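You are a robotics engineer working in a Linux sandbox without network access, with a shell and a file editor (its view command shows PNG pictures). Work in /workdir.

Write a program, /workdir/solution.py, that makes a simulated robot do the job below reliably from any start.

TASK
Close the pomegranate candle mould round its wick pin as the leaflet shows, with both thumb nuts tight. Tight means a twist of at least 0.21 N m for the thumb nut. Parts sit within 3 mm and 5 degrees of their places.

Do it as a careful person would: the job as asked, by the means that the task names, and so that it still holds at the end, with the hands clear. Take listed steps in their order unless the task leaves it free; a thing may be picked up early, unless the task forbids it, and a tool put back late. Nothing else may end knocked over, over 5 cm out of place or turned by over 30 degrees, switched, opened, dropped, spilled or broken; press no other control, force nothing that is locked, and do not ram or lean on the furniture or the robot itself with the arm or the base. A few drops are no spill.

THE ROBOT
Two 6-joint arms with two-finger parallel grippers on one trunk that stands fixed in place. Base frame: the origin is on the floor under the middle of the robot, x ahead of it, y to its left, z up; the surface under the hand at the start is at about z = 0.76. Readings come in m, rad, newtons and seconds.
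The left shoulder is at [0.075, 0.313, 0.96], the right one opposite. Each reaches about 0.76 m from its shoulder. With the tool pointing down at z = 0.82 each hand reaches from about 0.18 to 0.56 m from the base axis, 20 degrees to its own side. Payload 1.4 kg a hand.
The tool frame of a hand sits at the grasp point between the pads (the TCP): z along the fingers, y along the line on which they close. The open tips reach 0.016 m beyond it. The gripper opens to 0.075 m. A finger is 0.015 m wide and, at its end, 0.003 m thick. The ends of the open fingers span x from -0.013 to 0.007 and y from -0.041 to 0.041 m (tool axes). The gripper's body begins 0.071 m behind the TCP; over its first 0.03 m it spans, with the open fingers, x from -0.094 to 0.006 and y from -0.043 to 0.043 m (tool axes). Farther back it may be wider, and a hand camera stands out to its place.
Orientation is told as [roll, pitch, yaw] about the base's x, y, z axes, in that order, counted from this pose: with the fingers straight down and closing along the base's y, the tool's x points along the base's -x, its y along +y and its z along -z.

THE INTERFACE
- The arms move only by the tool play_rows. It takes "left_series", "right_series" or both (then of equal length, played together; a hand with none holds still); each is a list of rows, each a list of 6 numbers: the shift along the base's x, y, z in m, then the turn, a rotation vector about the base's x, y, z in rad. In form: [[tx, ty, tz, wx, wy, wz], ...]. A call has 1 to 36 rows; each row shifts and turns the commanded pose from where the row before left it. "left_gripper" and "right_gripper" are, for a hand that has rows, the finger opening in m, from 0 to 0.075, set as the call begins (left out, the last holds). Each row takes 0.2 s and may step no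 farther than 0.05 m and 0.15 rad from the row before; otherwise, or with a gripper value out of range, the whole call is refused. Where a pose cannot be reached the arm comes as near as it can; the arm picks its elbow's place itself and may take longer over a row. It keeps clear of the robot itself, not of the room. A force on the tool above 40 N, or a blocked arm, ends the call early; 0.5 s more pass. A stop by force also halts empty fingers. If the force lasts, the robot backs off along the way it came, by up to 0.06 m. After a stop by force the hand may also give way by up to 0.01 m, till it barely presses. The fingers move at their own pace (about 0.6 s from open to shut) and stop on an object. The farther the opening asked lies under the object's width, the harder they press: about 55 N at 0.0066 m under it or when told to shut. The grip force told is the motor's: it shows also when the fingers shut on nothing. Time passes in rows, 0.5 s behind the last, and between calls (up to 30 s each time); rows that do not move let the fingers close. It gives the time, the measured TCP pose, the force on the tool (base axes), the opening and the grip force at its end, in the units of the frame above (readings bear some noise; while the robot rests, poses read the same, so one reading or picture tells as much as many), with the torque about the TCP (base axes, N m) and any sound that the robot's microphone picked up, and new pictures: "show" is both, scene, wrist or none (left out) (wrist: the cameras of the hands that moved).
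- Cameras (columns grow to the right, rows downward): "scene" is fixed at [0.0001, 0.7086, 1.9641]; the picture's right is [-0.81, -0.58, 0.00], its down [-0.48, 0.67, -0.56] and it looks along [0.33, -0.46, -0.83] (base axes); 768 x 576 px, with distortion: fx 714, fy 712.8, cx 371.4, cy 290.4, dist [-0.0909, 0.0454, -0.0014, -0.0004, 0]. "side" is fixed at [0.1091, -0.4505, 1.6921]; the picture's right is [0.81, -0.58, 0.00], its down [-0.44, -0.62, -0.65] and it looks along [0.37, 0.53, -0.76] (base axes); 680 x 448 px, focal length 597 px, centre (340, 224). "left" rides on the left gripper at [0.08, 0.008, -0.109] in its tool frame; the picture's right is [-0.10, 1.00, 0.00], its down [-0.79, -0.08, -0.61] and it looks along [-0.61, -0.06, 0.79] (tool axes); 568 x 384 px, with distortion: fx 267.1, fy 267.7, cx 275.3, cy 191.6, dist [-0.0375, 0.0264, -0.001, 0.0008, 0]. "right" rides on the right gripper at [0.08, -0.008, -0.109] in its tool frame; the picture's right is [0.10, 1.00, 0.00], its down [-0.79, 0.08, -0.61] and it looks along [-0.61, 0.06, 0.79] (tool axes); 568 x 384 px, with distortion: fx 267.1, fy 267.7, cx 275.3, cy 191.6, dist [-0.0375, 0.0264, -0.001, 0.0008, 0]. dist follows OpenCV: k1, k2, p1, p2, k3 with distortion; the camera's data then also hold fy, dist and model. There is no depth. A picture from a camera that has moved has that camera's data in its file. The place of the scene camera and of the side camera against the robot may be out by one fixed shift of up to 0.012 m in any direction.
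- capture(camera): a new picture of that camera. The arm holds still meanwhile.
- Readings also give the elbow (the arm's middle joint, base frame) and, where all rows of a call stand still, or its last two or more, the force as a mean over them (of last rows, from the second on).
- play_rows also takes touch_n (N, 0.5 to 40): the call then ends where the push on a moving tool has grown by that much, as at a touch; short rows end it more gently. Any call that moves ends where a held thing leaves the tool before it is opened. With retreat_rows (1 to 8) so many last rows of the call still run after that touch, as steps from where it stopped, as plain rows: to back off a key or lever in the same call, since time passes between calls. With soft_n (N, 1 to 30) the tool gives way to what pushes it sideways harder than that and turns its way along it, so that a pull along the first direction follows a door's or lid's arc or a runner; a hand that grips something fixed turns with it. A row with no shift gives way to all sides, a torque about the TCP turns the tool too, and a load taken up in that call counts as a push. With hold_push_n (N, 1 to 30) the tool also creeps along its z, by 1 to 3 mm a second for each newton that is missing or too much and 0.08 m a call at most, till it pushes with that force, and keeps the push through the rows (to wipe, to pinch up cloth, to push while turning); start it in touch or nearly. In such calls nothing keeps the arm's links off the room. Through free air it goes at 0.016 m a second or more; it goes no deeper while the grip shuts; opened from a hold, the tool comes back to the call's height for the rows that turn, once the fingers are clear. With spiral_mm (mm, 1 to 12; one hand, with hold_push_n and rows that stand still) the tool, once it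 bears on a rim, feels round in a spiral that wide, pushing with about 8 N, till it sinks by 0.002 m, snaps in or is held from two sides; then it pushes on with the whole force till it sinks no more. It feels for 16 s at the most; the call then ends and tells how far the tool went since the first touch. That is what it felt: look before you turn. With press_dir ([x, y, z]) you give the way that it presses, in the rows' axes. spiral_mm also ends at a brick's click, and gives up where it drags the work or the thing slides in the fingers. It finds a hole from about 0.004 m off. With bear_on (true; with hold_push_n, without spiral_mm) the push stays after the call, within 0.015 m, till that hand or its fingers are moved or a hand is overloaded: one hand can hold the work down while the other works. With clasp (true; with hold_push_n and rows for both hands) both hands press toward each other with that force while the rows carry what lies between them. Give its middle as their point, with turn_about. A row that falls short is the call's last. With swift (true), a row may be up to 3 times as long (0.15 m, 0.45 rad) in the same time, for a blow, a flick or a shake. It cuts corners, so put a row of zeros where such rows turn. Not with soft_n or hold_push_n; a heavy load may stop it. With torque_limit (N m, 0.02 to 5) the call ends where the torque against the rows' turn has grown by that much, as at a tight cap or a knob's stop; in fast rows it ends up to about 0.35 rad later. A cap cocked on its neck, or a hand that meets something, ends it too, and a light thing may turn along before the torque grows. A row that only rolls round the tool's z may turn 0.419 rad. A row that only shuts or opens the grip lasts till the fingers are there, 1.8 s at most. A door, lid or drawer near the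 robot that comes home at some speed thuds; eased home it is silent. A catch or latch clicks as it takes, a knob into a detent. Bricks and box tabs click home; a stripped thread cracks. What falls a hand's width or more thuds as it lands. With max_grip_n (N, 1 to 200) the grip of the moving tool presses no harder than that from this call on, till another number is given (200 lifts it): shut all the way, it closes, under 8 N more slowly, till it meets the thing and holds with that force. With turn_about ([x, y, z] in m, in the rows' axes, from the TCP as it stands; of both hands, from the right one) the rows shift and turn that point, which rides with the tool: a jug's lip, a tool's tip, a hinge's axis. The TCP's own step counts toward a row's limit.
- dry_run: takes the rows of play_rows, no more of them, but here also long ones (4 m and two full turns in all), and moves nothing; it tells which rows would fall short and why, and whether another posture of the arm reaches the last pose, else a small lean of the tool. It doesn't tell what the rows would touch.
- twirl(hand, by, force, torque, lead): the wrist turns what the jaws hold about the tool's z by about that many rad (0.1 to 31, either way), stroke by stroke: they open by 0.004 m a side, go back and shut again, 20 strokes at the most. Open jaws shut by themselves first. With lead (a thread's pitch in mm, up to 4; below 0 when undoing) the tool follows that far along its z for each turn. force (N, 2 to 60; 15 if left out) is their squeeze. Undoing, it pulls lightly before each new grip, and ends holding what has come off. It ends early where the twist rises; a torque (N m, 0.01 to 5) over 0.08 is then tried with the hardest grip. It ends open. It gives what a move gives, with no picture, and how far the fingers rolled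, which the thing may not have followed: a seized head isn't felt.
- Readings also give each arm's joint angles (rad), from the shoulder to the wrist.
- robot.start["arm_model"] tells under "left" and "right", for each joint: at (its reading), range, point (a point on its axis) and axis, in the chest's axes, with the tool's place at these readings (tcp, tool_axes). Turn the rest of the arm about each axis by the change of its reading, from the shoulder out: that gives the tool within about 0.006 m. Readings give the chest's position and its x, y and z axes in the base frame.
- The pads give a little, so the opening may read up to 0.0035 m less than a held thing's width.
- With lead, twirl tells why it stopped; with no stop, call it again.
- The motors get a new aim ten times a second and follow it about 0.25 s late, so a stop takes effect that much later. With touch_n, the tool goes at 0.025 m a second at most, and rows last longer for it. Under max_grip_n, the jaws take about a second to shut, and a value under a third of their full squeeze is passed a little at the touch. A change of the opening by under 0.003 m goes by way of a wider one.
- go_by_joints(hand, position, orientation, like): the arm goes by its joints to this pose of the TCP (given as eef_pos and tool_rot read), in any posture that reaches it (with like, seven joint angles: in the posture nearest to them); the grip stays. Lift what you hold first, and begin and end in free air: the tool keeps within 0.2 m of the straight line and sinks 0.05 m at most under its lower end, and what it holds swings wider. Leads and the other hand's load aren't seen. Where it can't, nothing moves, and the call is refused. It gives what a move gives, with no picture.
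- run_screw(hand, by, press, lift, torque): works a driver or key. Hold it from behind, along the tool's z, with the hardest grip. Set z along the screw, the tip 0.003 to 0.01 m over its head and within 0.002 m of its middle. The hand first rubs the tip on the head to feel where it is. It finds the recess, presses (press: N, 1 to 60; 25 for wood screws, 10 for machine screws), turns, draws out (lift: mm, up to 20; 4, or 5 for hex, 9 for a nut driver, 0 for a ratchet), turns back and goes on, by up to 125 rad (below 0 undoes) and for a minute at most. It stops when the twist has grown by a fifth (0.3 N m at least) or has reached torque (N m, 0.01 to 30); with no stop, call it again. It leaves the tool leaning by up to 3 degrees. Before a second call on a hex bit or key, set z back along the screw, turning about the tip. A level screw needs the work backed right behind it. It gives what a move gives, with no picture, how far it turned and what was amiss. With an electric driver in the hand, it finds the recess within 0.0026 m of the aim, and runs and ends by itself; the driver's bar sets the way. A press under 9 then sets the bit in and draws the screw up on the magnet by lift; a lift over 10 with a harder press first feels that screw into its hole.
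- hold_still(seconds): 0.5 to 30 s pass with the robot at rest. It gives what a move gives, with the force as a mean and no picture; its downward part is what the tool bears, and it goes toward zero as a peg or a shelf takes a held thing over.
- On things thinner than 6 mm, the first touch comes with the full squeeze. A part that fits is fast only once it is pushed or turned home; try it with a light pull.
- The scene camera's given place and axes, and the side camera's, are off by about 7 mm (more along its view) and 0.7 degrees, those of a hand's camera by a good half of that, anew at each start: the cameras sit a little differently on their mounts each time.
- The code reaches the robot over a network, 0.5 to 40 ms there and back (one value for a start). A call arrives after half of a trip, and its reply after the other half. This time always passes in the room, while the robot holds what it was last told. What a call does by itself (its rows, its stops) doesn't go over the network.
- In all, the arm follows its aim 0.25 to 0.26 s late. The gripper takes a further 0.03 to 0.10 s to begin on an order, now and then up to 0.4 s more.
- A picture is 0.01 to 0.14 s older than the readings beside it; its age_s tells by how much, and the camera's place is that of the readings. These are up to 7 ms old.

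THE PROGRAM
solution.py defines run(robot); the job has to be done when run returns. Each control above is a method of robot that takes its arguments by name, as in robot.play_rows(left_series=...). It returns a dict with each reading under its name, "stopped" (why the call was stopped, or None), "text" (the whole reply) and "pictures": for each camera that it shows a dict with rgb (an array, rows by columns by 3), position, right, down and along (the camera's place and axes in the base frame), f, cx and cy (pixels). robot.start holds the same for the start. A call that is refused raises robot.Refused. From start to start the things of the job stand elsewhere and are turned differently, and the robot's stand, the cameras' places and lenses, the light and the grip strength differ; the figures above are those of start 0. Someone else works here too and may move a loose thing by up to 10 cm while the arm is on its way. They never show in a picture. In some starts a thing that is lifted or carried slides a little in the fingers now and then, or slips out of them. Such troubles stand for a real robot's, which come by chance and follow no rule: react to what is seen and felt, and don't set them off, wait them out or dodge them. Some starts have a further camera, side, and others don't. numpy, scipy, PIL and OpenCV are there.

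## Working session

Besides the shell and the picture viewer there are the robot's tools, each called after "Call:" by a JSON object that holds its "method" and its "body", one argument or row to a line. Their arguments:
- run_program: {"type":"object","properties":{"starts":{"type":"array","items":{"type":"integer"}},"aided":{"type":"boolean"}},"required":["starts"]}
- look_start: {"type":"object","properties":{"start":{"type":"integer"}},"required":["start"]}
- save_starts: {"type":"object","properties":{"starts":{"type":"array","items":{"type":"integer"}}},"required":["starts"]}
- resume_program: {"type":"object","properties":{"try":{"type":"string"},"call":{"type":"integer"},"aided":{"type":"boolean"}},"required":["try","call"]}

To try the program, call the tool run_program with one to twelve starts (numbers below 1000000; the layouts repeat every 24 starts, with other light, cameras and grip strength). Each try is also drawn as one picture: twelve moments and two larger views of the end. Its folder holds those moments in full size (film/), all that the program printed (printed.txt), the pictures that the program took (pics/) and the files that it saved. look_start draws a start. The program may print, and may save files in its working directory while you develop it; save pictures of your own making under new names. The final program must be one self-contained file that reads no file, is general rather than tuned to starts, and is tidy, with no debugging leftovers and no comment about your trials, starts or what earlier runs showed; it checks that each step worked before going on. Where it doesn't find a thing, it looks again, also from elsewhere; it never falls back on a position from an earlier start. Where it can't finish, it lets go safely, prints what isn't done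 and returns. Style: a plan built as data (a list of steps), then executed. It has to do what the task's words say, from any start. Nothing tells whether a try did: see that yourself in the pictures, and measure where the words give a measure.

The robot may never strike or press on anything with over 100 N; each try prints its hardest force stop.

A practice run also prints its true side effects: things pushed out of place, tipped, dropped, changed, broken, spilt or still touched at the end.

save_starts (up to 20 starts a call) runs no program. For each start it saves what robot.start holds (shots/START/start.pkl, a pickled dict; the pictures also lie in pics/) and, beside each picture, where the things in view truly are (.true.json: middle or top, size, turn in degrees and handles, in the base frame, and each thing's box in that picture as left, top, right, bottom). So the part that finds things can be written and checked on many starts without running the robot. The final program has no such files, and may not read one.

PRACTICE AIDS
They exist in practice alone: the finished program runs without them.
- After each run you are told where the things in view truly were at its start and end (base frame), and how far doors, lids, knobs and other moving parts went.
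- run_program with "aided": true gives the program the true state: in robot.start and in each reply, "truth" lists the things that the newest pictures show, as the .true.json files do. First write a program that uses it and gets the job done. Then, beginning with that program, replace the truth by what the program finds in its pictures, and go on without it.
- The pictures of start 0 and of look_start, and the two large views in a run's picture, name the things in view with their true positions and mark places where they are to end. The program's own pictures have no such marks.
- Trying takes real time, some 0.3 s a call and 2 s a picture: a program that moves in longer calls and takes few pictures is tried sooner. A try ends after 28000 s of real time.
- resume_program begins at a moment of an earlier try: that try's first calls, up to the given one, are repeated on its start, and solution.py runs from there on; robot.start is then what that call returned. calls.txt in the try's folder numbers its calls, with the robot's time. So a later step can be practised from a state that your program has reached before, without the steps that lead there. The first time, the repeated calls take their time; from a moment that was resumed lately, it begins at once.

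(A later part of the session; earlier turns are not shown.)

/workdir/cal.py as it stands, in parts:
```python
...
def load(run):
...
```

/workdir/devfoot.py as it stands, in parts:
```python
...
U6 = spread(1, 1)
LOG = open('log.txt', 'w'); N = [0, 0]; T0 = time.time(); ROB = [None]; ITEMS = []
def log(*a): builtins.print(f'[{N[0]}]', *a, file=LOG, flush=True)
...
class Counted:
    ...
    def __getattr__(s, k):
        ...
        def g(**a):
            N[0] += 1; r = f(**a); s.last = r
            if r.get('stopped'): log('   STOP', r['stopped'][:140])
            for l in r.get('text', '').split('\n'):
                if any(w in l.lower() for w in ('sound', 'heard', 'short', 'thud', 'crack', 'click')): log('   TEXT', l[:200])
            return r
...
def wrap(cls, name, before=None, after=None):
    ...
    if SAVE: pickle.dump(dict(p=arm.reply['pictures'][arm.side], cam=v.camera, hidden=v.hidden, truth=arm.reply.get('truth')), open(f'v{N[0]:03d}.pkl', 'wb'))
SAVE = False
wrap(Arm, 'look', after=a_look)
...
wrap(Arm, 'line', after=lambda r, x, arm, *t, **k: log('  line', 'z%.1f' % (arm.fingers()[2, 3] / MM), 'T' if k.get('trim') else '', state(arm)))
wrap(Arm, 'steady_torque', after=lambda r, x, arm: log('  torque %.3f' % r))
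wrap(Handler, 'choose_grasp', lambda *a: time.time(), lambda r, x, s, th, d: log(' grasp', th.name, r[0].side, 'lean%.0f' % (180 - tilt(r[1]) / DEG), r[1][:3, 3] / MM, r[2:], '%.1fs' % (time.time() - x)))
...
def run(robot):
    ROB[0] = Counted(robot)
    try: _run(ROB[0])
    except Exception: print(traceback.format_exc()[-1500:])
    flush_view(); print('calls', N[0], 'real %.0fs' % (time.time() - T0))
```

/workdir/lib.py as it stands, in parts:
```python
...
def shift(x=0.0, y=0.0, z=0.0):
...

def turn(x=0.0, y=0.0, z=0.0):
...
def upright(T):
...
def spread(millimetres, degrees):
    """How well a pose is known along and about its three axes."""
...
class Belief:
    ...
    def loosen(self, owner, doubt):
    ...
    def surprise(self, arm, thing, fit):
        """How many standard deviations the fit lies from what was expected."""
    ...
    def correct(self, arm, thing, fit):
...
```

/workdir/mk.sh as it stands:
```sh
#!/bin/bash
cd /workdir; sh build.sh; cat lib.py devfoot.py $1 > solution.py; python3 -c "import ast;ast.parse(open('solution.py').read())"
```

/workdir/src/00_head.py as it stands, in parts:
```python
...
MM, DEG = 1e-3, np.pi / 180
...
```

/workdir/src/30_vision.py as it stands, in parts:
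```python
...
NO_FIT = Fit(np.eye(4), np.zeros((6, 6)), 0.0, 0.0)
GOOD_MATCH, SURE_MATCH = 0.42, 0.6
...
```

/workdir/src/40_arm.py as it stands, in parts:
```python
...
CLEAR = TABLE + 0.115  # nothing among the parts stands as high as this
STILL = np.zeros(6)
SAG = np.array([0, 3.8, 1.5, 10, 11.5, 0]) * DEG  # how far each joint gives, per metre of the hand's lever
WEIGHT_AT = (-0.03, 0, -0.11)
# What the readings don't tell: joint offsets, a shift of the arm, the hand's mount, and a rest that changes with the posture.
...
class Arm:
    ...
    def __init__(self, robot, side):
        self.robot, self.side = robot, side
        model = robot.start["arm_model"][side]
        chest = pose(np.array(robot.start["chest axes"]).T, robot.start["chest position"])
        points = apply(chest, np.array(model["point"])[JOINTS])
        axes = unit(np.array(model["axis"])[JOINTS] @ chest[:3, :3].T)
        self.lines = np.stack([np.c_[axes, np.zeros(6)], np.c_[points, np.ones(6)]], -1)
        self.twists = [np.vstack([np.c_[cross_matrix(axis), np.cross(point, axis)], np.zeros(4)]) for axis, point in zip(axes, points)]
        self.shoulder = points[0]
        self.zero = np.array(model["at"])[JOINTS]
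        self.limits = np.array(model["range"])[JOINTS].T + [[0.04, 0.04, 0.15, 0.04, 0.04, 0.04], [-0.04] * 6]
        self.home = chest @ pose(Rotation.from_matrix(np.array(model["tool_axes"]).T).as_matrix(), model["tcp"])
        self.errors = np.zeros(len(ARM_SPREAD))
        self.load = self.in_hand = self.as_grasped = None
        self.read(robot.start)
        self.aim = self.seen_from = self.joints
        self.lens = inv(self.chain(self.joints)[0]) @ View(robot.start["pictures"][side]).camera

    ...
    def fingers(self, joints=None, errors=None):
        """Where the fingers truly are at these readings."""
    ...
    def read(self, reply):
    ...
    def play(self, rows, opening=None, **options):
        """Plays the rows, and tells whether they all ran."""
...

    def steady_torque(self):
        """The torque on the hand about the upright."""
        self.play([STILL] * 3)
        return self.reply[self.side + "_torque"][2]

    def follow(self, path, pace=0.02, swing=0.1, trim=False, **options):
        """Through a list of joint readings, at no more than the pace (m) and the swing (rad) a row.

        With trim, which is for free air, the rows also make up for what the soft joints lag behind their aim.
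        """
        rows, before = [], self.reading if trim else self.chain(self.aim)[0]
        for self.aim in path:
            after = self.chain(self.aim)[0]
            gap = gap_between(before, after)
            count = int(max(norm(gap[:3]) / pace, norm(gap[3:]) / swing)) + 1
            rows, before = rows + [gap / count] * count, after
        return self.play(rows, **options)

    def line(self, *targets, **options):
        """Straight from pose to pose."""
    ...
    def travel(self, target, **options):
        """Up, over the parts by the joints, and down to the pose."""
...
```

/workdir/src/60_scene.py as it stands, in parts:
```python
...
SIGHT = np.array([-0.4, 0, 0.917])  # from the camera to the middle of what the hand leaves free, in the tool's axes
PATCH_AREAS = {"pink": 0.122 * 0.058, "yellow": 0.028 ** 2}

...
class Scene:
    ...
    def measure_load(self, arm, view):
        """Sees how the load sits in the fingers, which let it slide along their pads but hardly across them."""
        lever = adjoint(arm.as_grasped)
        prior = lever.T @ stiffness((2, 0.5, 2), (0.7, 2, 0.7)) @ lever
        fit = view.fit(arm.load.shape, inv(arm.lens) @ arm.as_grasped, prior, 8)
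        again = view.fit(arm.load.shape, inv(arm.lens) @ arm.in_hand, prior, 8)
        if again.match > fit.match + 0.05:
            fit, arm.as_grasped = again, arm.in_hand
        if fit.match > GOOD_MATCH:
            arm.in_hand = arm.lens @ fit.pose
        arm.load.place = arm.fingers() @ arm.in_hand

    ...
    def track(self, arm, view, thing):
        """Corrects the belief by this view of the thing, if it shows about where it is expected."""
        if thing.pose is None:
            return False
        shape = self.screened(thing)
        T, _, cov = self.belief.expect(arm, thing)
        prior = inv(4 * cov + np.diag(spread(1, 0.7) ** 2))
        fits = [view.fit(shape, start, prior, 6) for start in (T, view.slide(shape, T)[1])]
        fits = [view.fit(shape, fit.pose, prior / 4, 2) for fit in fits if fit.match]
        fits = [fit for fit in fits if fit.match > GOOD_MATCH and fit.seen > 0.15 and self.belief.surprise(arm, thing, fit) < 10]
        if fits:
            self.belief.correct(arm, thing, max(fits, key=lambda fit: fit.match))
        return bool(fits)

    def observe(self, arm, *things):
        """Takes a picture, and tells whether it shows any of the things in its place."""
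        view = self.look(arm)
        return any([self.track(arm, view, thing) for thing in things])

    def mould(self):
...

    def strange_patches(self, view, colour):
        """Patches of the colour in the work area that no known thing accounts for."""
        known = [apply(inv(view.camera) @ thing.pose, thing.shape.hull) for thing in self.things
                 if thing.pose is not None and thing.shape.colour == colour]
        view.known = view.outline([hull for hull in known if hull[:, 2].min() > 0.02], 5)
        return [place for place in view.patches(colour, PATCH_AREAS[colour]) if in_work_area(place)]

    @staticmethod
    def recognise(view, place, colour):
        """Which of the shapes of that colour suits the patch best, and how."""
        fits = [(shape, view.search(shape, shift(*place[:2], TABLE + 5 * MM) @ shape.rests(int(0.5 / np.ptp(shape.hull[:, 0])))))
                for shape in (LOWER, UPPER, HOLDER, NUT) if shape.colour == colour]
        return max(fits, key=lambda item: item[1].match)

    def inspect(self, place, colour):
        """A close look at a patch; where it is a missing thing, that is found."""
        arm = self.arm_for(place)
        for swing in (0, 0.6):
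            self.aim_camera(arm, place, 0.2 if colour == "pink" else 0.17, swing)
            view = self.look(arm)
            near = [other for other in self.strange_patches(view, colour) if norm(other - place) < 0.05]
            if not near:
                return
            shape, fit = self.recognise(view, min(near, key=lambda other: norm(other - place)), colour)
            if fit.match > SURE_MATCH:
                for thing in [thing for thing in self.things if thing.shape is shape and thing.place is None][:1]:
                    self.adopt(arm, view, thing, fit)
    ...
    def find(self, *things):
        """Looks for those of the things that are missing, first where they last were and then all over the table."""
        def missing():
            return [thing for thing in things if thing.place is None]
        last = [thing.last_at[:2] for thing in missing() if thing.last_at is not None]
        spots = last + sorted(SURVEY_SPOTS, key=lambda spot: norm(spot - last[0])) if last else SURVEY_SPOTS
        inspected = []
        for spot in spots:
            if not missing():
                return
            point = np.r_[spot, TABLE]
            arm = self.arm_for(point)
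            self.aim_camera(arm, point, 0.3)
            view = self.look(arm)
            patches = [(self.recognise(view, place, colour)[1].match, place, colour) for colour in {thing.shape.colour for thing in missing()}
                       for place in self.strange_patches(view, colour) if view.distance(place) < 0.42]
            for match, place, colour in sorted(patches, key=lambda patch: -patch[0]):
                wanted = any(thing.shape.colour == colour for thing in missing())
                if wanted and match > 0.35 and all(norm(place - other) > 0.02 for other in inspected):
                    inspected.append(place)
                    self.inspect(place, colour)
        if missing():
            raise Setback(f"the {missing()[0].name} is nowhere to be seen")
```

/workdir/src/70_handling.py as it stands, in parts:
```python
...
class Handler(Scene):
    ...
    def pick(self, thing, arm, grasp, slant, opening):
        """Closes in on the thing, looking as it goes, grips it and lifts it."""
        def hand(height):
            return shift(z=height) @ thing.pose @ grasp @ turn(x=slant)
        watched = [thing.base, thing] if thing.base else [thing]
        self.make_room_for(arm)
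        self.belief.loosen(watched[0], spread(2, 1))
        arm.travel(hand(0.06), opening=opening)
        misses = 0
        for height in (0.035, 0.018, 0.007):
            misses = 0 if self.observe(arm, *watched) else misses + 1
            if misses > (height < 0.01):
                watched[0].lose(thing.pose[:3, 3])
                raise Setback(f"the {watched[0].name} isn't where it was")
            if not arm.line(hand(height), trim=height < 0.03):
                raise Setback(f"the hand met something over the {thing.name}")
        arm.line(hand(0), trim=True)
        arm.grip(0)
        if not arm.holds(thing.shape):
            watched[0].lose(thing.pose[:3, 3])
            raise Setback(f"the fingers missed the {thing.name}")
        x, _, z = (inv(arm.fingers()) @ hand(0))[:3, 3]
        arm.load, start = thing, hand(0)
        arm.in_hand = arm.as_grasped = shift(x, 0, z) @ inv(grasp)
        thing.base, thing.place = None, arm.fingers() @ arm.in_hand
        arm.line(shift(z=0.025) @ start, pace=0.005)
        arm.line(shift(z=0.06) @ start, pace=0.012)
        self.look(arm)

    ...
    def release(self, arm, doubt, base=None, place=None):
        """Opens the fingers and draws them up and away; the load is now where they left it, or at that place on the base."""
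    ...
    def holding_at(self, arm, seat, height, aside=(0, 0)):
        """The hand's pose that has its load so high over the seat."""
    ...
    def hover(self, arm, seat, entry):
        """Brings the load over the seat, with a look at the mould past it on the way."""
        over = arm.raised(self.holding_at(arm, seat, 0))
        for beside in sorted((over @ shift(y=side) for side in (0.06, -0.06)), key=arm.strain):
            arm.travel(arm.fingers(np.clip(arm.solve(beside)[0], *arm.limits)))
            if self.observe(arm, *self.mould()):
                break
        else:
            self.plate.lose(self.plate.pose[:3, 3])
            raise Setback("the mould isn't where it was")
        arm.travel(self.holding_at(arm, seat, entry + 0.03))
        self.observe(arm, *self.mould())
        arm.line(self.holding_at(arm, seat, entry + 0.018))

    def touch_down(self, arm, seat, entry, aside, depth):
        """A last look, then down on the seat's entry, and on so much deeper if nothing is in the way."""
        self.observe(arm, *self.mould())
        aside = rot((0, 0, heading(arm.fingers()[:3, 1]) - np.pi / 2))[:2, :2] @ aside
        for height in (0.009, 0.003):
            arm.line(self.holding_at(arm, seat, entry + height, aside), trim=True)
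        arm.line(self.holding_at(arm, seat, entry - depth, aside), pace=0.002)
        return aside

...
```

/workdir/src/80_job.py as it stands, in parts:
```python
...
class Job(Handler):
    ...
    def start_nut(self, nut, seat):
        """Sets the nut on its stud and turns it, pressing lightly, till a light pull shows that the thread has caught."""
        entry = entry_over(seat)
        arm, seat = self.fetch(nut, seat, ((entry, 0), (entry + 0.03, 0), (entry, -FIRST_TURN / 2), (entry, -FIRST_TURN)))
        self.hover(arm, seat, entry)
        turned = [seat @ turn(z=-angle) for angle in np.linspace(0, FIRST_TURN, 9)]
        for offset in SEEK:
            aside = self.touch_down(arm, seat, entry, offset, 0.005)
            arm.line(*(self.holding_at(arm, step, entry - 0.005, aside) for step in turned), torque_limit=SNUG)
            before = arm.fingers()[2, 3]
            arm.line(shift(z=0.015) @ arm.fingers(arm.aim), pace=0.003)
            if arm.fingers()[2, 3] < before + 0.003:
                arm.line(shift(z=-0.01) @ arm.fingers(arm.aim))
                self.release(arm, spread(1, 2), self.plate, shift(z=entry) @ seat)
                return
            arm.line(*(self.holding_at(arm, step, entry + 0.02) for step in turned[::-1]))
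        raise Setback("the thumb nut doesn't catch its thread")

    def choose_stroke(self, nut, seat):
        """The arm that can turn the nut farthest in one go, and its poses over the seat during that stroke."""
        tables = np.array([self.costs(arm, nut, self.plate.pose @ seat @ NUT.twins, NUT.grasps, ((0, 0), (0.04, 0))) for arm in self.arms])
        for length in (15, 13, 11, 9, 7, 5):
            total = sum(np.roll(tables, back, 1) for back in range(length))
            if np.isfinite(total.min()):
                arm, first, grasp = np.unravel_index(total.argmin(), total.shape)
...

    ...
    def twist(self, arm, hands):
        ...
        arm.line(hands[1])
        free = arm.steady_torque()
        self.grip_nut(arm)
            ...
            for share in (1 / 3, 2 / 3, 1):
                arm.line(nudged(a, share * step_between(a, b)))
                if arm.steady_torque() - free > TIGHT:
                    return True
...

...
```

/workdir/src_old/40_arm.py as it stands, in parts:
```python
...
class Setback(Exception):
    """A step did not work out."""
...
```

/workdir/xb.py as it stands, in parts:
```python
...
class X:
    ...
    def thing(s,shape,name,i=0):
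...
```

```bash
cd /workdir && cat > ed.py <<'E'
def sub(p,*pairs):
    p='/workdir/'+p; s=open(p).read()
    for a,b in zip(pairs[::2],pairs[1::2]):
        assert s.count(a)==1,(s.count(a),a); s=s.replace(a,b)
    open(p,'w').write(s)
def cut(p,start,end,new):
    p='/workdir/'+p; s=open(p).read(); assert s.count(start)==1,(s.count(start),start)
    i=s.index(start); j=s.index(end,i+len(start)) if end else len(s); open(p,'w').write(s[:i]+new+s[j:])
E
python3 - <<'E'
from ed import *
sub('src/40_arm.py','''        return self.play(rows, **options)

    def line''','''        return self.play(rows[:-1] + [share * rows[-1] for share in EASE_OUT], **options)

    def line''','STILL = np.zeros(6)\n','STILL = np.zeros(6)\nEASE_OUT = (0.45, 0.3, 0.17, 0.08)  # a move that ends slowly ends without overshoot\n',
'''    def steady_torque(self):
        """The torque on the hand about the upright."""
        self.play([STILL] * 3)
        return self.reply[self.side + "_torque"][2]
''','''    def felt(self, what):
        """The upright part of the force or the torque on the resting hand."""
        self.play([STILL] * 3)
        return self.reply[f"{self.side}_{what}"][2]
''')
cut('src/60_scene.py','''        fit = view.fit(arm.load.shape, inv(arm.lens) @ arm.as_grasped''','''        arm.load.place = ''','''        def fit_from(start):
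            return view.fit(arm.load.shape, inv(arm.lens) @ start, prior, 8)
        fit = fit_from(arm.as_grasped)
        if fit.match < max(arm.load_match - 0.15, GOOD_MATCH):
            starts = [shift(x * MM, 0, z * MM) @ turn(y=y * DEG) @ arm.in_hand for x in (0, -4, 4) for z in (0, 4, 8, 12) for y in (0, -5, 5)]
            other = fit_from(arm.lens @ max(map(fit_from, starts), key=lambda fit: fit.match).pose)
            if other.match > max(fit.match + 0.1, GOOD_MATCH):
                fit, arm.as_grasped = other, arm.lens @ other.pose
        if fit.match > GOOD_MATCH:
            arm.in_hand, arm.load_match = arm.lens @ fit.pose, fit.match
''')
sub('src/40_arm.py','self.load = self.in_hand = self.as_grasped = None','self.load = self.in_hand = self.as_grasped = self.load_match = None')
cut('src/60_scene.py','''        fits = [view.fit(shape, fit.pose, prior / 4, 2) for fit in fits if fit.match]''','''    def observe''','''        fits = [view.fit(shape, fit.pose, prior / 4, 2) for fit in fits if fit.match] + [NO_FIT]
        fit = max(fits, key=lambda fit: fit.match * fit.seen ** 0.2)
        if fit.match < GOOD_MATCH or fit.seen < 0.1:
            return False
        if self.belief.surprise(arm, thing, fit) > 6 and fit.match > SURE_MATCH and fit.seen > 0.25:
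            self.belief.loosen(thing.base or thing, PUSHED)
        if self.belief.surprise(arm, thing, fit) > 7:
            return False
        self.belief.correct(arm, thing, fit)
        return True

''')
sub('src/60_scene.py','PATCH_AREAS =','PUSHED = spread((4, 4, 0), (0, 0, 3))\nPATCH_AREAS =',
'if wanted and match > 0.35 and','if wanted and match > (0.6 if spot is spots[0] else 0.45) and')
sub('src/70_handling.py','        arm.load, start = thing, hand(0)\n','        arm.load, arm.load_match, start = thing, SURE_MATCH, hand(0)\n',
'arm.line(hand(height), trim=height < 0.03)','arm.line(hand(height), trim=True, pace=0.008)',
'arm.line(hand(0), trim=True)','arm.line(hand(0), trim=True, pace=0.004)',
'''        arm.travel(self.holding_at(arm, seat, entry + 0.03))
        self.observe(arm, *self.mould())
        arm.line(self.holding_at(arm, seat, entry + 0.018))
''','''        arm.travel(self.holding_at(arm, seat, entry + 0.035))
        arm.line(self.holding_at(arm, seat, entry + 0.018), trim=True, pace=0.006)
''','arm.line(self.holding_at(arm, seat, entry + height, aside), trim=True)','arm.line(self.holding_at(arm, seat, entry + height, aside), trim=True, pace=0.003)')
cut('src/80_job.py','''            before = arm.fingers()[2, 3]''','''        raise Setback("the thumb nut doesn't''','''            if self.resists_pull(arm):
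                self.release(arm, spread(1, 2), self.plate, shift(z=entry) @ seat)
                return
            arm.line(*(self.holding_at(arm, step, entry + 0.003, aside) for step in turned[::-1]))
            arm.line(self.holding_at(arm, seat, entry + 0.02), pace=0.005)
''')
sub('src/80_job.py','    def choose_stroke','''    @staticmethod
    def resists_pull(arm):
        """Eases off the push, then pulls a little: a nut that has caught its thread holds the hand back."""
        pressed, readings = arm.fingers(arm.aim), []
        for rise in (0.008, 0.012):
            arm.line(shift(z=rise) @ pressed, pace=0.002)
            readings.append((arm.felt("wrist_force"), arm.fingers()[2, 3]))
        force, rise = np.diff(readings, axis=0)[0]
        arm.line(shift(z=0.005) @ pressed, pace=0.003)
        return force < -2 and rise < 0.003

    def choose_stroke''','free = arm.steady_torque()','free = arm.felt("torque")','if arm.steady_torque() - free','if arm.felt("torque") - free')
sub('devfoot.py',"wrap(Arm, 'steady_torque', after=lambda r, x, arm: log('  torque %.3f' % r))","wrap(Arm, 'felt', after=lambda r, x, arm, w: log('  felt', w, '%.3f' % r, 'z%.1f' % (arm.fingers()[2, 3] / MM)))",
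"N[0] += 1; r = f(**a); s.last = r","N[0] += 1; t = time.time(); r = f(**a); s.last = r; TT[1 if r.get('pictures') else 0] += time.time() - t; N[1] += bool(r.get('pictures'))",
"ITEMS = []","ITEMS = []; TT = [0, 0]","'real %.0fs' % (time.time() - T0))","'pics', N[1], 'real %.0fs (moves %.0f, pics %.0f)' % (time.time() - T0, *TT))","SAVE = False","SAVE = True")
E
sh mk.sh
```

```text
(no output)
```

Call:
{"method": "run_program", "body": {
  "starts": [3,4],
  "aided": true
}}

```text
start 3: the program ran to its end; ended at 328 s after 150 calls; force stops 0; side effects: none; picture: runs/017_start3/film.png
truly, at the start (base frame, m): mould clamp plate middle [0.455, 0.069, 0.803], turned -92.0 degrees; lower mould half middle [0.406, 0.265, 0.786], turned -16.0 degrees; wick pin middle [0.573, 0.321, 0.816], turned -77.0 degrees; upper mould half middle [0.482, -0.105, 0.784], turned -56.0 degrees; thumb nut middle [0.574, -0.287, 0.778], turned 34.0 degrees; thumb nut middle [0.507, -0.228, 0.778], turned -101.0 degrees; sponge middle [0.225, -0.58, 0.776]; craft stick middle [0.47, 0.535, 0.761], turned -92.0 degrees; craft stick middle [0.483, 0.524, 0.761], turned -92.0 degrees; craft stick middle [0.497, 0.541, 0.761], turned -90.0 degrees; craft stick middle [0.512, 0.519, 0.761], turned -88.0 degrees; trivet middle [0.45, -0.66, 0.769], turned -85.0 degrees; candle snuffer middle [0.257, -0.72, 0.775], turned 174.0 degrees; craft stick middle [0.537, 0.547, 0.761], turned -81.0 degrees; lower mould board middle [0.514, 0.306, 0.775], turned -77.0 degrees; steel wax pitcher middle [0.613, -0.476, 0.808], turned 60.0 degrees
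truly, at the end (base frame, m): mould clamp plate middle [0.455, 0.069, 0.803], turned -92.0 degrees; lower mould half middle [0.455, 0.069, 0.791], turned -92.0 degrees; wick pin middle [0.455, 0.071, 0.818], turned -143.0 degrees; upper mould half middle [0.456, 0.069, 0.823], turned -92.0 degrees; thumb nut middle [0.574, -0.287, 0.778], turned 34.0 degrees; thumb nut middle [0.52, -0.096, 0.769], turned -164.0 degrees; sponge middle [0.225, -0.58, 0.776]; craft stick middle [0.47, 0.535, 0.761], turned -92.0 degrees; craft stick middle [0.483, 0.524, 0.761], turned -92.0 degrees; craft stick middle [0.497, 0.541, 0.761], turned -90.0 degrees; craft stick middle [0.512, 0.519, 0.761], turned -88.0 degrees; lower mould board middle [0.514, 0.307, 0.775], turned -77.0 degrees; craft stick middle [0.537, 0.547, 0.761], turned -81.0 degrees; trivet middle [0.45, -0.66, 0.769], turned -85.0 degrees; upper mould board middle [0.513, -0.211, 0.764], turned -103.0 degrees; candle snuffer middle [0.257, -0.72, 0.775], turned 174.0 degrees
truly, parts that move: left hot plate heat dial turns from 210 (shut) to 0 (open) degrees: 210 at the start, 210 to 210 on the way, 210 at the end
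To start the first thumb nut: the thumb nut slipped out of the fingers.
To start the first thumb nut: no grasp brings the thumb nut to its place.
To start the first thumb nut: no grasp brings the thumb nut to its place.
To start the first thumb nut: no grasp brings the thumb nut to its place.
To start the first thumb nut: no grasp brings the thumb nut to its place.
Not done: start the first thumb nut; start the second thumb nut; tighten the first thumb nut; tighten the second thumb nut.
calls 150 pics 52 real 427s (moves 309, pics 89)

start 4: the program ran to its end; ended at 113 s after 44 calls; force stops 0; side effects: none; picture: runs/017_start4/film.png
truly, at the start (base frame, m): mould clamp plate middle [0.451, 0.046, 0.803], turned -101.0 degrees; lower mould half middle [0.633, 0.243, 0.786], turned -86.0 degrees; wick pin middle [0.569, 0.276, 0.815], turned -91.0 degrees; upper mould half middle [0.641, -0.263, 0.784], turned -8.0 degrees; thumb nut middle [0.536, -0.359, 0.769], turned 51.0 degrees; thumb nut middle [0.517, -0.13, 0.778], turned -111.0 degrees; sponge middle [0.225, -0.63, 0.776]; craft stick middle [0.47, 0.485, 0.761], turned -92.0 degrees; craft stick middle [0.483, 0.474, 0.761], turned -92.0 degrees; craft stick middle [0.497, 0.491, 0.761], turned -90.0 degrees; craft stick middle [0.512, 0.469, 0.761], turned -88.0 degrees; craft stick middle [0.537, 0.497, 0.761], turned -81.0 degrees; candle snuffer middle [0.257, -0.77, 0.775], turned 174.0 degrees; trivet middle [0.45, -0.71, 0.769], turned -85.0 degrees; lower mould board middle [0.508, 0.276, 0.775], turned -91.0 degrees; craft stick middle [0.582, 0.465, 0.761], turned -66.0 degrees
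truly, at the end (base frame, m): mould clamp plate middle [0.451, 0.046, 0.803], turned -101.0 degrees; lower mould half middle [0.633, 0.243, 0.786], turned -86.0 degrees; wick pin middle [0.569, 0.276, 0.815], turned -91.0 degrees; upper mould half middle [0.641, -0.263, 0.784], turned -8.0 degrees; thumb nut middle [0.536, -0.359, 0.769], turned 51.0 degrees; thumb nut middle [0.517, -0.13, 0.778], turned -111.0 degrees; sponge middle [0.225, -0.63, 0.776]; craft stick middle [0.47, 0.485, 0.761], turned -92.0 degrees; craft stick middle [0.483, 0.474, 0.761], turned -92.0 degrees; craft stick middle [0.497, 0.491, 0.761], turned -90.0 degrees; craft stick middle [0.512, 0.469, 0.761], turned -88.0 degrees; craft stick middle [0.537, 0.497, 0.761], turned -81.0 degrees; lower mould board middle [0.508, 0.276, 0.775], turned -91.0 degrees; upper mould board middle [0.516, -0.223, 0.764], turned -90.0 degrees; craft stick middle [0.582, 0.465, 0.761], turned -66.0 degrees; steel wax pitcher middle [0.613, -0.526, 0.808], turned 60.0 degrees
truly, parts that move: left hot plate heat dial turns from 210 (shut) to 0 (open) degrees: 210 at the start, 210 to 210 on the way, 210 at the end
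To put the lower half over the studs: no grasp brings the lower mould half to its place.
To put the lower half over the studs: no grasp brings the lower mould half to its place.
To put the lower half over the studs: no grasp brings the lower mould half to its place.
To put the lower half over the studs: no grasp brings the lower mould half to its place.
To put the lower half over the studs: no grasp brings the lower mould half to its place.
Not done: put the lower half over the studs; stand the wick pin in the lower half; close the mould with the upper half; start the first thumb nut; start the second thumb nut; tighten the first thumb nut; tighten the second thumb nut.
calls 44 pics 21 real 122s (moves 76, pics 32)
```

```bash
cd /workdir && awk '/STEP start the first/,/Not done/' runs/017_start3/log.txt | cut -c1-140 | head -50; grep "line" runs/017_start3/log.txt | cut -c1-100 | head -40; ls runs/017_start3 | head -80 | tr '\n' ' '
```

```text
[129] == STEP start the first thumb nut 372s
[129]  grasp thumb nut right lean15 [-1.2 -2.1 22.2] (0, 0.045) 0.9s
[131]  look r [ 503.6 -237.8  854.7]
[131]     thumb nut m0.83 s1.00 [ 0.2  0.9  0.7  0.1 -0.3  4. ] sur0.6 err[-2.7 -8.7 -0.1] tilt 1.9/0
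[132]   line z825.9 T lag[ 0.8  1.  -0.3  0.1 -0.4 -0.4] F[0.9 0.1 1.7] Tz0.00 w44.7
[133]  look r [ 503.7 -237.4  825.8]
[133]     thumb nut m0.79 s1.00 [ 0.3  1.1 -0.6  1.2 -0.5  2.9] sur1.0 err[-1.7 -7.9 -0.3] tilt 1.4/0
[134]   line z809.6 T lag[-0.4 -0.5  0.7 -0.1  0.2  0.1] F[-0.3  0.1  1.2] Tz0.00 w44.7
[135]  look r [ 503.6 -238.2  809.5]
[135]     thumb nut m0.79 s1.00 [ 0.7 -1.1 -0.4  0.4 -0.1 -1.5] sur3.8 err[-3.  -9.4 -0.7] tilt 1.3/0
[136]   line z795.9 T lag[-0.5  1.4 -1.6  0.1 -0.   0.3] F[ 2.8  1.1 -0.8] Tz-0.02 w44.7
[137]   line z792.1 T lag[ 0.3 -0.2  1.6  0.2 -0.1  0.1] F[-1.7 -0.5  2. ] Tz-0.02 w44.7
[139]   line z814.7  lag[ 0.6 -0.2 -0.8  0.  -0.1  0. ] F[ 1.8  1.4 -0.8] Tz0.00 w26.8
[140]   line z848.1  lag[ 0.5 -1.5 -2.4  0.   0.1 -0. ] F[-0.5  0.4 -2. ] Tz-0.01 w26.8
[141]  look r [ 503.3 -240.7  848.2]
[141]     held m0.81 [-0.2  0.   0.4 -0.1 -0.9  0. ] w26.8 err[ -2.6 -10.    0.3] tilt 0.8/0
[142]    STOP stopped in row 16 (right hand): the held thing left the tool; the commanded pose is now the measured one
[142]    TEXT heard: thud
[143] ## To start the first thumb nut: the thumb nut slipped out of the fingers.
[145]  look r [407.9 -57.3 921.2]
[145]     rec yellow [ 511.6 -105.7] thumb nut m0.56 tilt175
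[147]  look r [ 399.5 -127.2  921.4]
[147]     rec yellow [ 511.2 -105.4] thumb nut m0.60 tilt12
[149]  look r [ 512.4 -106.2  892.3]
[149]     rec yellow [ 512.5 -107.4] thumb nut m0.62 tilt177
[149]     thumb nut m0.62 s1.00 [ 0.  0.  0. -0.  0.  0.] sur0.0 err[-2.1 -9.1  0.1] tilt 176.6/180
[149] ## To start the first thumb nut: no grasp brings the thumb nut to its place.
[149] ## To start the first thumb nut: no grasp brings the thumb nut to its place.
[149] ## To start the first thumb nut: no grasp brings the thumb nut to its place.
[149] ## To start the first thumb nut: no grasp brings the thumb nut to its place.
[150] ## Not done: start the first thumb nut; start the second thumb nut; tighten the first thumb nut; tighten the second thumb nut.
[47]   line z827.2 T lag[-0.6 -0.7 -0.4 -0.1  0.1 -0.1] F[-0.9  0.1 -0.1] Tz-0.02 w74.9
[49]   line z810.6 T lag[ 0.2 -0.3  0.  -0.2 -0.5  0.3] F[-0.3  0.4  0.9] Tz-0.01 w74.9
[51]   line z799.5 T lag[ 0.1 -1.1  0.  -0.   0.1  0.1] F[-0.4  0.3  1.3] Tz0.00 w74.9
[52]   line z792.3 T lag[ 0.3  0.8 -0.2  0.   0.3  0.2] F[-2.  -0.2  0. ] Tz0.02 w74.9
[54]   line z814.1  lag[ 0.9  1.2 -3.3  0.1  0.1  0.1] F[ 0.   0.1 -4.5] Tz0.00 w57.8
[55]   line z848.4  lag[ 1.8  0.5 -4.1  0.1  0.2  0.1] F[-0.2 -0.3 -2.6] Tz-0.02 w57.8
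[60]   line z884.5 T lag[-2.3  0.6 -0.7  0.2  0.4 -0.1] F[-0.6 -0.1 -1.9] Tz0.03 w57.8
[62]   line z875.3 T lag[-0.1  0.4 -1.1 -0.1  0.2  0. ] F[ 2.1 -1.2 -1.7] Tz-0.01 w57.8
[63]   line z869.6 T lag[-0.8  0.1 -0.8 -0.1  0.2 -0.1] F[ 1.8 -1.5 -3.1] Tz-0.02 w57.8
[64]   line z859.8  lag[ 0.2 -0.   1.4 -0.2  0.1 -0.1] F[ 1.1 -0.6 -2. ] Tz-0.01 w57.8
[65]   line z798.0  lag[-0.1 -0.3  3.6 -0.2 -0.2  0. ] F[-0.3  0.8 -1.4] Tz-0.02 w57.8
[66]   line z796.6  lag[-0.3 -0.3  5.2 -0.1  0.  -0.1] F[-0.6  0.2  5.7] Tz-0.01 w57.8
[76]   line z862.8 T lag[-0.3  0.6  1.3  0.1 -0.2 -0. ] F[ 1.5 -0.2  0.5] Tz-0.03 w20.0
[78]   line z843.0 T lag[-0.8  1.  -1.7  0.2  0.4  0.2] F[-0.1 -0.4  0.5] Tz0.01 w20.0
[80]   line z833.7 T lag[-0.7 -0.  -0.2 -0.2  0.2  0.1] F[ 2.6 -0.1 -1. ] Tz0.01 w20.0
[81]   line z828.9 T lag[ 1.1 -0.6  2.  -0.1 -0.2  0. ] F[ 1.2 -0.5  1.5] Tz-0.03 w20.0
[83]   line z851.5  lag[ 1.8  0.1 -0.4  0.  -0.7  0. ] F[-1.8  0.1 -0.1] Tz0.00 w1.6
[84]   line z887.9  lag[ 3.8  0.7  1.   0.1 -0.9 -0. ] F[3.  1.  0.2] Tz0.01 w1.6
[89]   line z857.7 T lag[ 0.2  0.2 -1.  -0.3 -0.  -0.2] F[ 2.9 -2.2  0.6] Tz0.01 w1.6
[91]   line z851.8 T lag[-0.   0.4  2.1 -0.  -0.2 -0. ] F[ 0.7 -1.   0.8] Tz-0.02 w1.6
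[92]   line z843.9 T lag[ 0.2  0.2  0.2 -0.  -0.2 -0. ] F[ 1.2 -0.6  0.6] Tz0.02 w1.6
[93]   line z832.9  lag[ 0.5  0.6  1.2  0.1 -0.   0.1] F[-2.   1.6 -0.7] Tz0.01 w1.6
[94]   line z829.5  lag[ 0.7  0.   0.8  0.1 -0.   0.1] F[-5.6  1.8  1.4] Tz0.03 w1.6
[104]   line z823.7 T lag[-1.  -1.1 -0.4 -0.  -0.1 -0.2] F[-2.5 -1.6 -0.2] Tz0.00 w74.8
[106]   line z807.4 T lag[ 1.   0.4  0.3 -0.1  0.   0.2] F[-0.1 -0.5  0.9] Tz0.00 w74.8
[108]   line z796.1 T lag[ 0.7  0.   0.1  0.1 -0.   0.3] F[ 1.4  1.3 -0.1] Tz0.01 w74.8
[109]   line z787.2 T lag[-0.8  0.2 -1.7  0.3 -0.  -0.2] F[1.6 0.7 0.6] Tz0.01 w74.8
[111]   line z809.4  lag[ 0.   0.8 -4.6  0.2  0.1 -0.1] F[ 2.3  0.9 -3.4] Tz0.01 w57.8
[112]   line z844.1  lag[ 0.2  0.6 -4.8  0.2  0.1 -0.1] F[ 4.3  2.4 -3.6] Tz-0.03 w57.8
[117]   line z882.0 T lag[-1.5  0.4  0.4 -0.1  0.4  0.3] F[ 2.   1.6 -0.3] Tz-0.05 w57.8
[119]   line z870.6 T lag[-0.2 -0.3 -2.2 -0.   0.   0.4] F[ 2.3  0.8 -2.4] Tz0.04 w57.8
[120]   line z868.7 T lag[-0.   0.9  1.9 -0.1  0.2  0.1] F[-1.4 -1.4 -2.1] Tz0.01 w57.8
[121]   line z854.7  lag[-0.7 -0.  -0.  -0.3  0.6  0.1] F[ 0.9  0.1 -2.9] Tz-0.02 w57.8
[122]   line z828.4  lag[-0.7  0.4  3.7  0.   0.4  0.1] F[2.  0.2 2.1] Tz0.04 w57.8
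[123]   line z827.8  lag[-1.4  1.   6.1  0.2  0.4  0.1] F[2.2 0.6 5.5] Tz0.02 w57.8
[132]   line z825.9 T lag[ 0.8  1.  -0.3  0.1 -0.4 -0.4] F[0.9 0.1 1.7] Tz0.00 w44.7
[134]   line z809.6 T lag[-0.4 -0.5  0.7 -0.1  0.2  0.1] F[-0.3  0.1  1.2] Tz0.00 w44.7
[136]   line z795.9 T lag[-0.5  1.4 -1.6  0.1 -0.   0.3] F[ 2.8  1.1 -0.8] Tz-0.02 w44.7
[137]   line z792.1 T lag[ 0.3 -0.2  1.6  0.2 -0.1  0.1] F[-1.7 -0.5  2. ] Tz-0.02 w44.7
[139]   line z814.7  lag[ 0.6 -0.2 -0.8  0.  -0.1  0. ] F[ 1.8  1.4 -0.8] Tz0.00 w26.8
calls.txt film film.png log.txt o002.jpg o004.jpg o005.jpg o007.jpg o009.jpg o011.jpg o013.jpg o016.jpg o018.jpg o019.jpg o021.jpg o023.jpg o025.jpg o027.jpg o030.jpg o032.jpg o034.jpg o037.jpg o039.jpg o041.jpg o043.jpg o046.jpg o048.jpg o050.jpg o056.jpg o058.jpg o061.jpg o070.jpg o072.jpg o075.jpg o077.jpg o079.jpg o085.jpg o087.jpg o090.jpg o098.jpg o100.jpg o103.jpg o105.jpg o107.jpg o113.jpg o115.jpg o118.jpg o127.jpg o129.jpg o131.jpg o133.jpg o135.jpg o141.jpg o145.jpg o147.jpg o149.jpg pics printed.txt solution.py v002.pkl v004.pkl v005.pkl v007.pkl v009.pkl v011.pkl v013.pkl v016.pkl v018.pkl v019.pkl v021.pkl v023.pkl v025.pkl v027.pkl v030.pkl v032.pkl v034.pkl v037.pkl v039.pkl v041.pkl v043.pkl 
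```

```bash
cd /workdir && awk '/STEP find/,/Not done/' runs/017_start4/log.txt | cut -c1-140 | head -50; cat src/70_handling.py | sed -n 1,75p
```

```text
[27] == STEP find the parts 75s
[30]  look l [471.2 273.4 921.2]
[30]     rec pink [660.9 227.9] lower mould half m0.82 tilt1
[30]     rec yellow [550.1 477. ] thumb nut m0.46 tilt58
[30]     rec yellow [590.5 448.1] pin holder m0.27 tilt4
[30]     rec yellow [590.  263.8] pin holder m0.85 tilt2
[32]  look l [584.2 265.5 890.2]
[32]     rec yellow [591.4 262.8] pin holder m0.84 tilt1
[32]     pin holde m0.84 s1.00 [-0.2  0.2 -0.1  0.  -1.2  0. ] sur0.4 err[ 22.7 -13.2  -2.6] tilt 1.1/1
[34]  look l [625.3 234.1 892. ]
[34]     rec pink [649.4 230.9] lower mould half m0.81 tilt0
[34]     lower mou m0.81 s0.97 [ 0.1  0.  -0.  -0.2 -0.4  0. ] sur0.1 err[ 17.9 -13.3  -5.5] tilt 0.4/0
[37]  look r [ 503.4 -272.   923.4]
[37]     rec pink [ 650.9 -285.9] upper mould half m0.82 tilt0
[37]     rec yellow [ 541.8 -381.1] thumb nut m0.75 tilt2
[37]     rec yellow [ 530.2 -149.1] thumb nut m0.78 tilt3
[39]  look r [ 621.4 -284.7  893.4]
[39]     rec pink [ 635.9 -286.1] upper mould half m0.82 tilt1
[39]     upper mou m0.82 s0.97 [-0.1 -0.  -0.1 -0.7  0.2 -0. ] sur0.2 err[  7.3 -27.7   0.2] tilt 0.7/0
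[41]  look r [ 531.1 -146.6  891.1]
[41]     rec yellow [ 530.  -150.6] thumb nut m0.76 tilt4
[41]     thumb nut m0.76 s1.00 [-0.  -0.  -0.  -2.6 -2.3 -0.1] sur0.8 err[ 11.1 -22.7   1.1] tilt 1.7/0
[43]  look r [ 543.4 -380.6  890.9]
[43]     rec yellow [ 540.6 -381.5] thumb nut m0.76 tilt5
[43]     thumb nut m0.76 s1.00 [-0.  -0.  -0.  -3.9 -2.4 -0.1] sur1.0 err[  6.2 -23.3   3.1] tilt 2.0/0
[43] == STEP put the lower half over the studs 116s
[43] ## To put the lower half over the studs: no grasp brings the lower mould half to its place.
[43] ## To put the lower half over the studs: no grasp brings the lower mould half to its place.
[43] ## To put the lower half over the studs: no grasp brings the lower mould half to its place.
[43] ## To put the lower half over the studs: no grasp brings the lower mould half to its place.
[43] ## To put the lower half over the studs: no grasp brings the lower mould half to its place.
[44] ## Not done: put the lower half over the studs; stand the wick pin in the lower half; close the mould with the upper half; start the fi


# ---------------------------------------------------------------- handling the parts

REST_SPOTS = [(0.26, -0.06), (0.28, -0.2)]  # bare table between the robot and the work
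LIFT = ((0, 0), (0.06, 0))  # moves that must be possible from a place: a rise and a turn each
WAYS_IN = [(0, 17, 0), (0, 9, 1), (0.12, 17, 1), (-0.12, 17, 1), (0.24, 17, 2), (-0.24, 17, 2)]  # slant, spare opening, cost
REGRASP = 3.0
SEEK = np.array([(0, 0), (2, 0), (-2, 0), (0, 2), (0, -2), (3.5, 0), (-3.5, 0), (2, 2), (-2, 2), (2, -2), (-2, -2)]) * MM


class Handler(Scene):
    """Chooses grasps, picks things up and sets them down."""

    def crowding(self, thing, hands, opening, floor):
        """What it costs that the hand comes near other things; infinite where it would touch them or the table."""
        points, sizes = hand_body(opening)
        heights = hands[:, 2, :3] @ points.T + hands[:, 2, 3:] - sizes
        above = (heights > np.where(sizes > 0, TABLE + 5 * MM, floor[:, None] + 0.3 * MM)).all(1)
        gaps = np.ones(len(hands))
        for other in self.things:
            if other is not thing and other.pose is not None:
                local = inv(other.pose) @ hands
                near = norm(local[:, :3, 3], axis=1) < 0.27
                body = points @ local[near, :3, :3].swapaxes(1, 2) + local[near, None, :3, 3]
                for low, high in other.shape.boxes:
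                    gaps[near] = np.minimum(gaps[near], (norm(body - np.clip(body, low, high), axis=2) - sizes).min(1))
        return np.where(above & (gaps > 1 * MM), 3 * np.exp(-gaps / (3 * MM)), np.inf)

    def costs(self, arm, thing, places, grasps, moves, spare=12 * MM):
        """For each place and grasp: how awkward it is to hold the thing there and make the moves."""
        hands = places[:, None] @ grasps
        floor = np.broadcast_to((places[:, 2, :3] @ thing.shape.hull.T + places[:, 2, 3:]).min(1)[:, None], hands.shape[:2])
        cost = 2 * (1 + hands[..., 2, 2])
        for rise, spin in moves:
            ok = np.isfinite(cost)
            if ok.any():
                moved = ((shift(z=rise) @ places @ turn(z=spin))[:, None] @ grasps)[ok]
                cost[ok] += arm.strain(moved) / len(moves)
        ok = np.isfinite(cost)
        cost[ok] += self.crowding(thing, hands[ok], thing.shape.width + spare, floor[ok])
        return cost

    def least_costs(self, thing, place, moves):
        """For each arm and grasp: the cost with the thing at the place, or turned so that it comes to the same."""
        return np.array([self.costs(arm, thing, place @ thing.shape.twins, thing.shape.grasps, moves).min(0) for arm in self.arms])

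    def rests(self, thing):
        """Poses on the table in which the thing can be put aside."""
        others = [other.pose[:2, 3] for other in self.things if other is not thing and other.pose is not None]
        spot = max(REST_SPOTS, key=lambda spot: min([0.15] + [norm(spot - other) for other in others]))
        return shift(*spot, TABLE) @ thing.shape.rests(30)

    def detours(self, thing, direct):
        """What it costs to go on from each rest, and what each arm and grasp cost when rests may be used."""
        table = np.array([self.least_costs(thing, rest, LIFT) for rest in self.rests(thing)])
        to_go = direct
        for _ in range(2):
            onward = (table + to_go).min((1, 2)) + REGRASP
            to_go = np.minimum(direct, (table + onward[:, None, None]).min(0))
        return onward, to_go

    def choose_grasp(self, thing, direct):
        """The arm, the grasp, the slant and the opening that begin the easiest way to the goal."""
        shape = thing.shape
        picks = np.array([[self.costs(arm, thing, thing.pose @ shape.twins, shape.grasps @ turn(x=slant), LIFT, spare * MM) + cost
                           for arm in self.arms] for slant, spare, cost in WAYS_IN]) + 20 * norm(shape.grasps[:, :2, 3], axis=1)
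        total = picks + direct[:, None]
        if total.min() > picks.min() + REGRASP + 1:
            total = picks + self.detours(thing, direct)[1][:, None]
        if np.isinf(total.min()):
            raise Setback(f"no grasp brings the {thing.name} to its place")
        way, arm, twin, grasp = np.unravel_index(total.argmin(), total.shape)
        slant, spare, _ = WAYS_IN[way]
        return self.arms[arm], shape.twins[twin] @ shape.grasps[grasp], slant, shape.width + spare * MM
```

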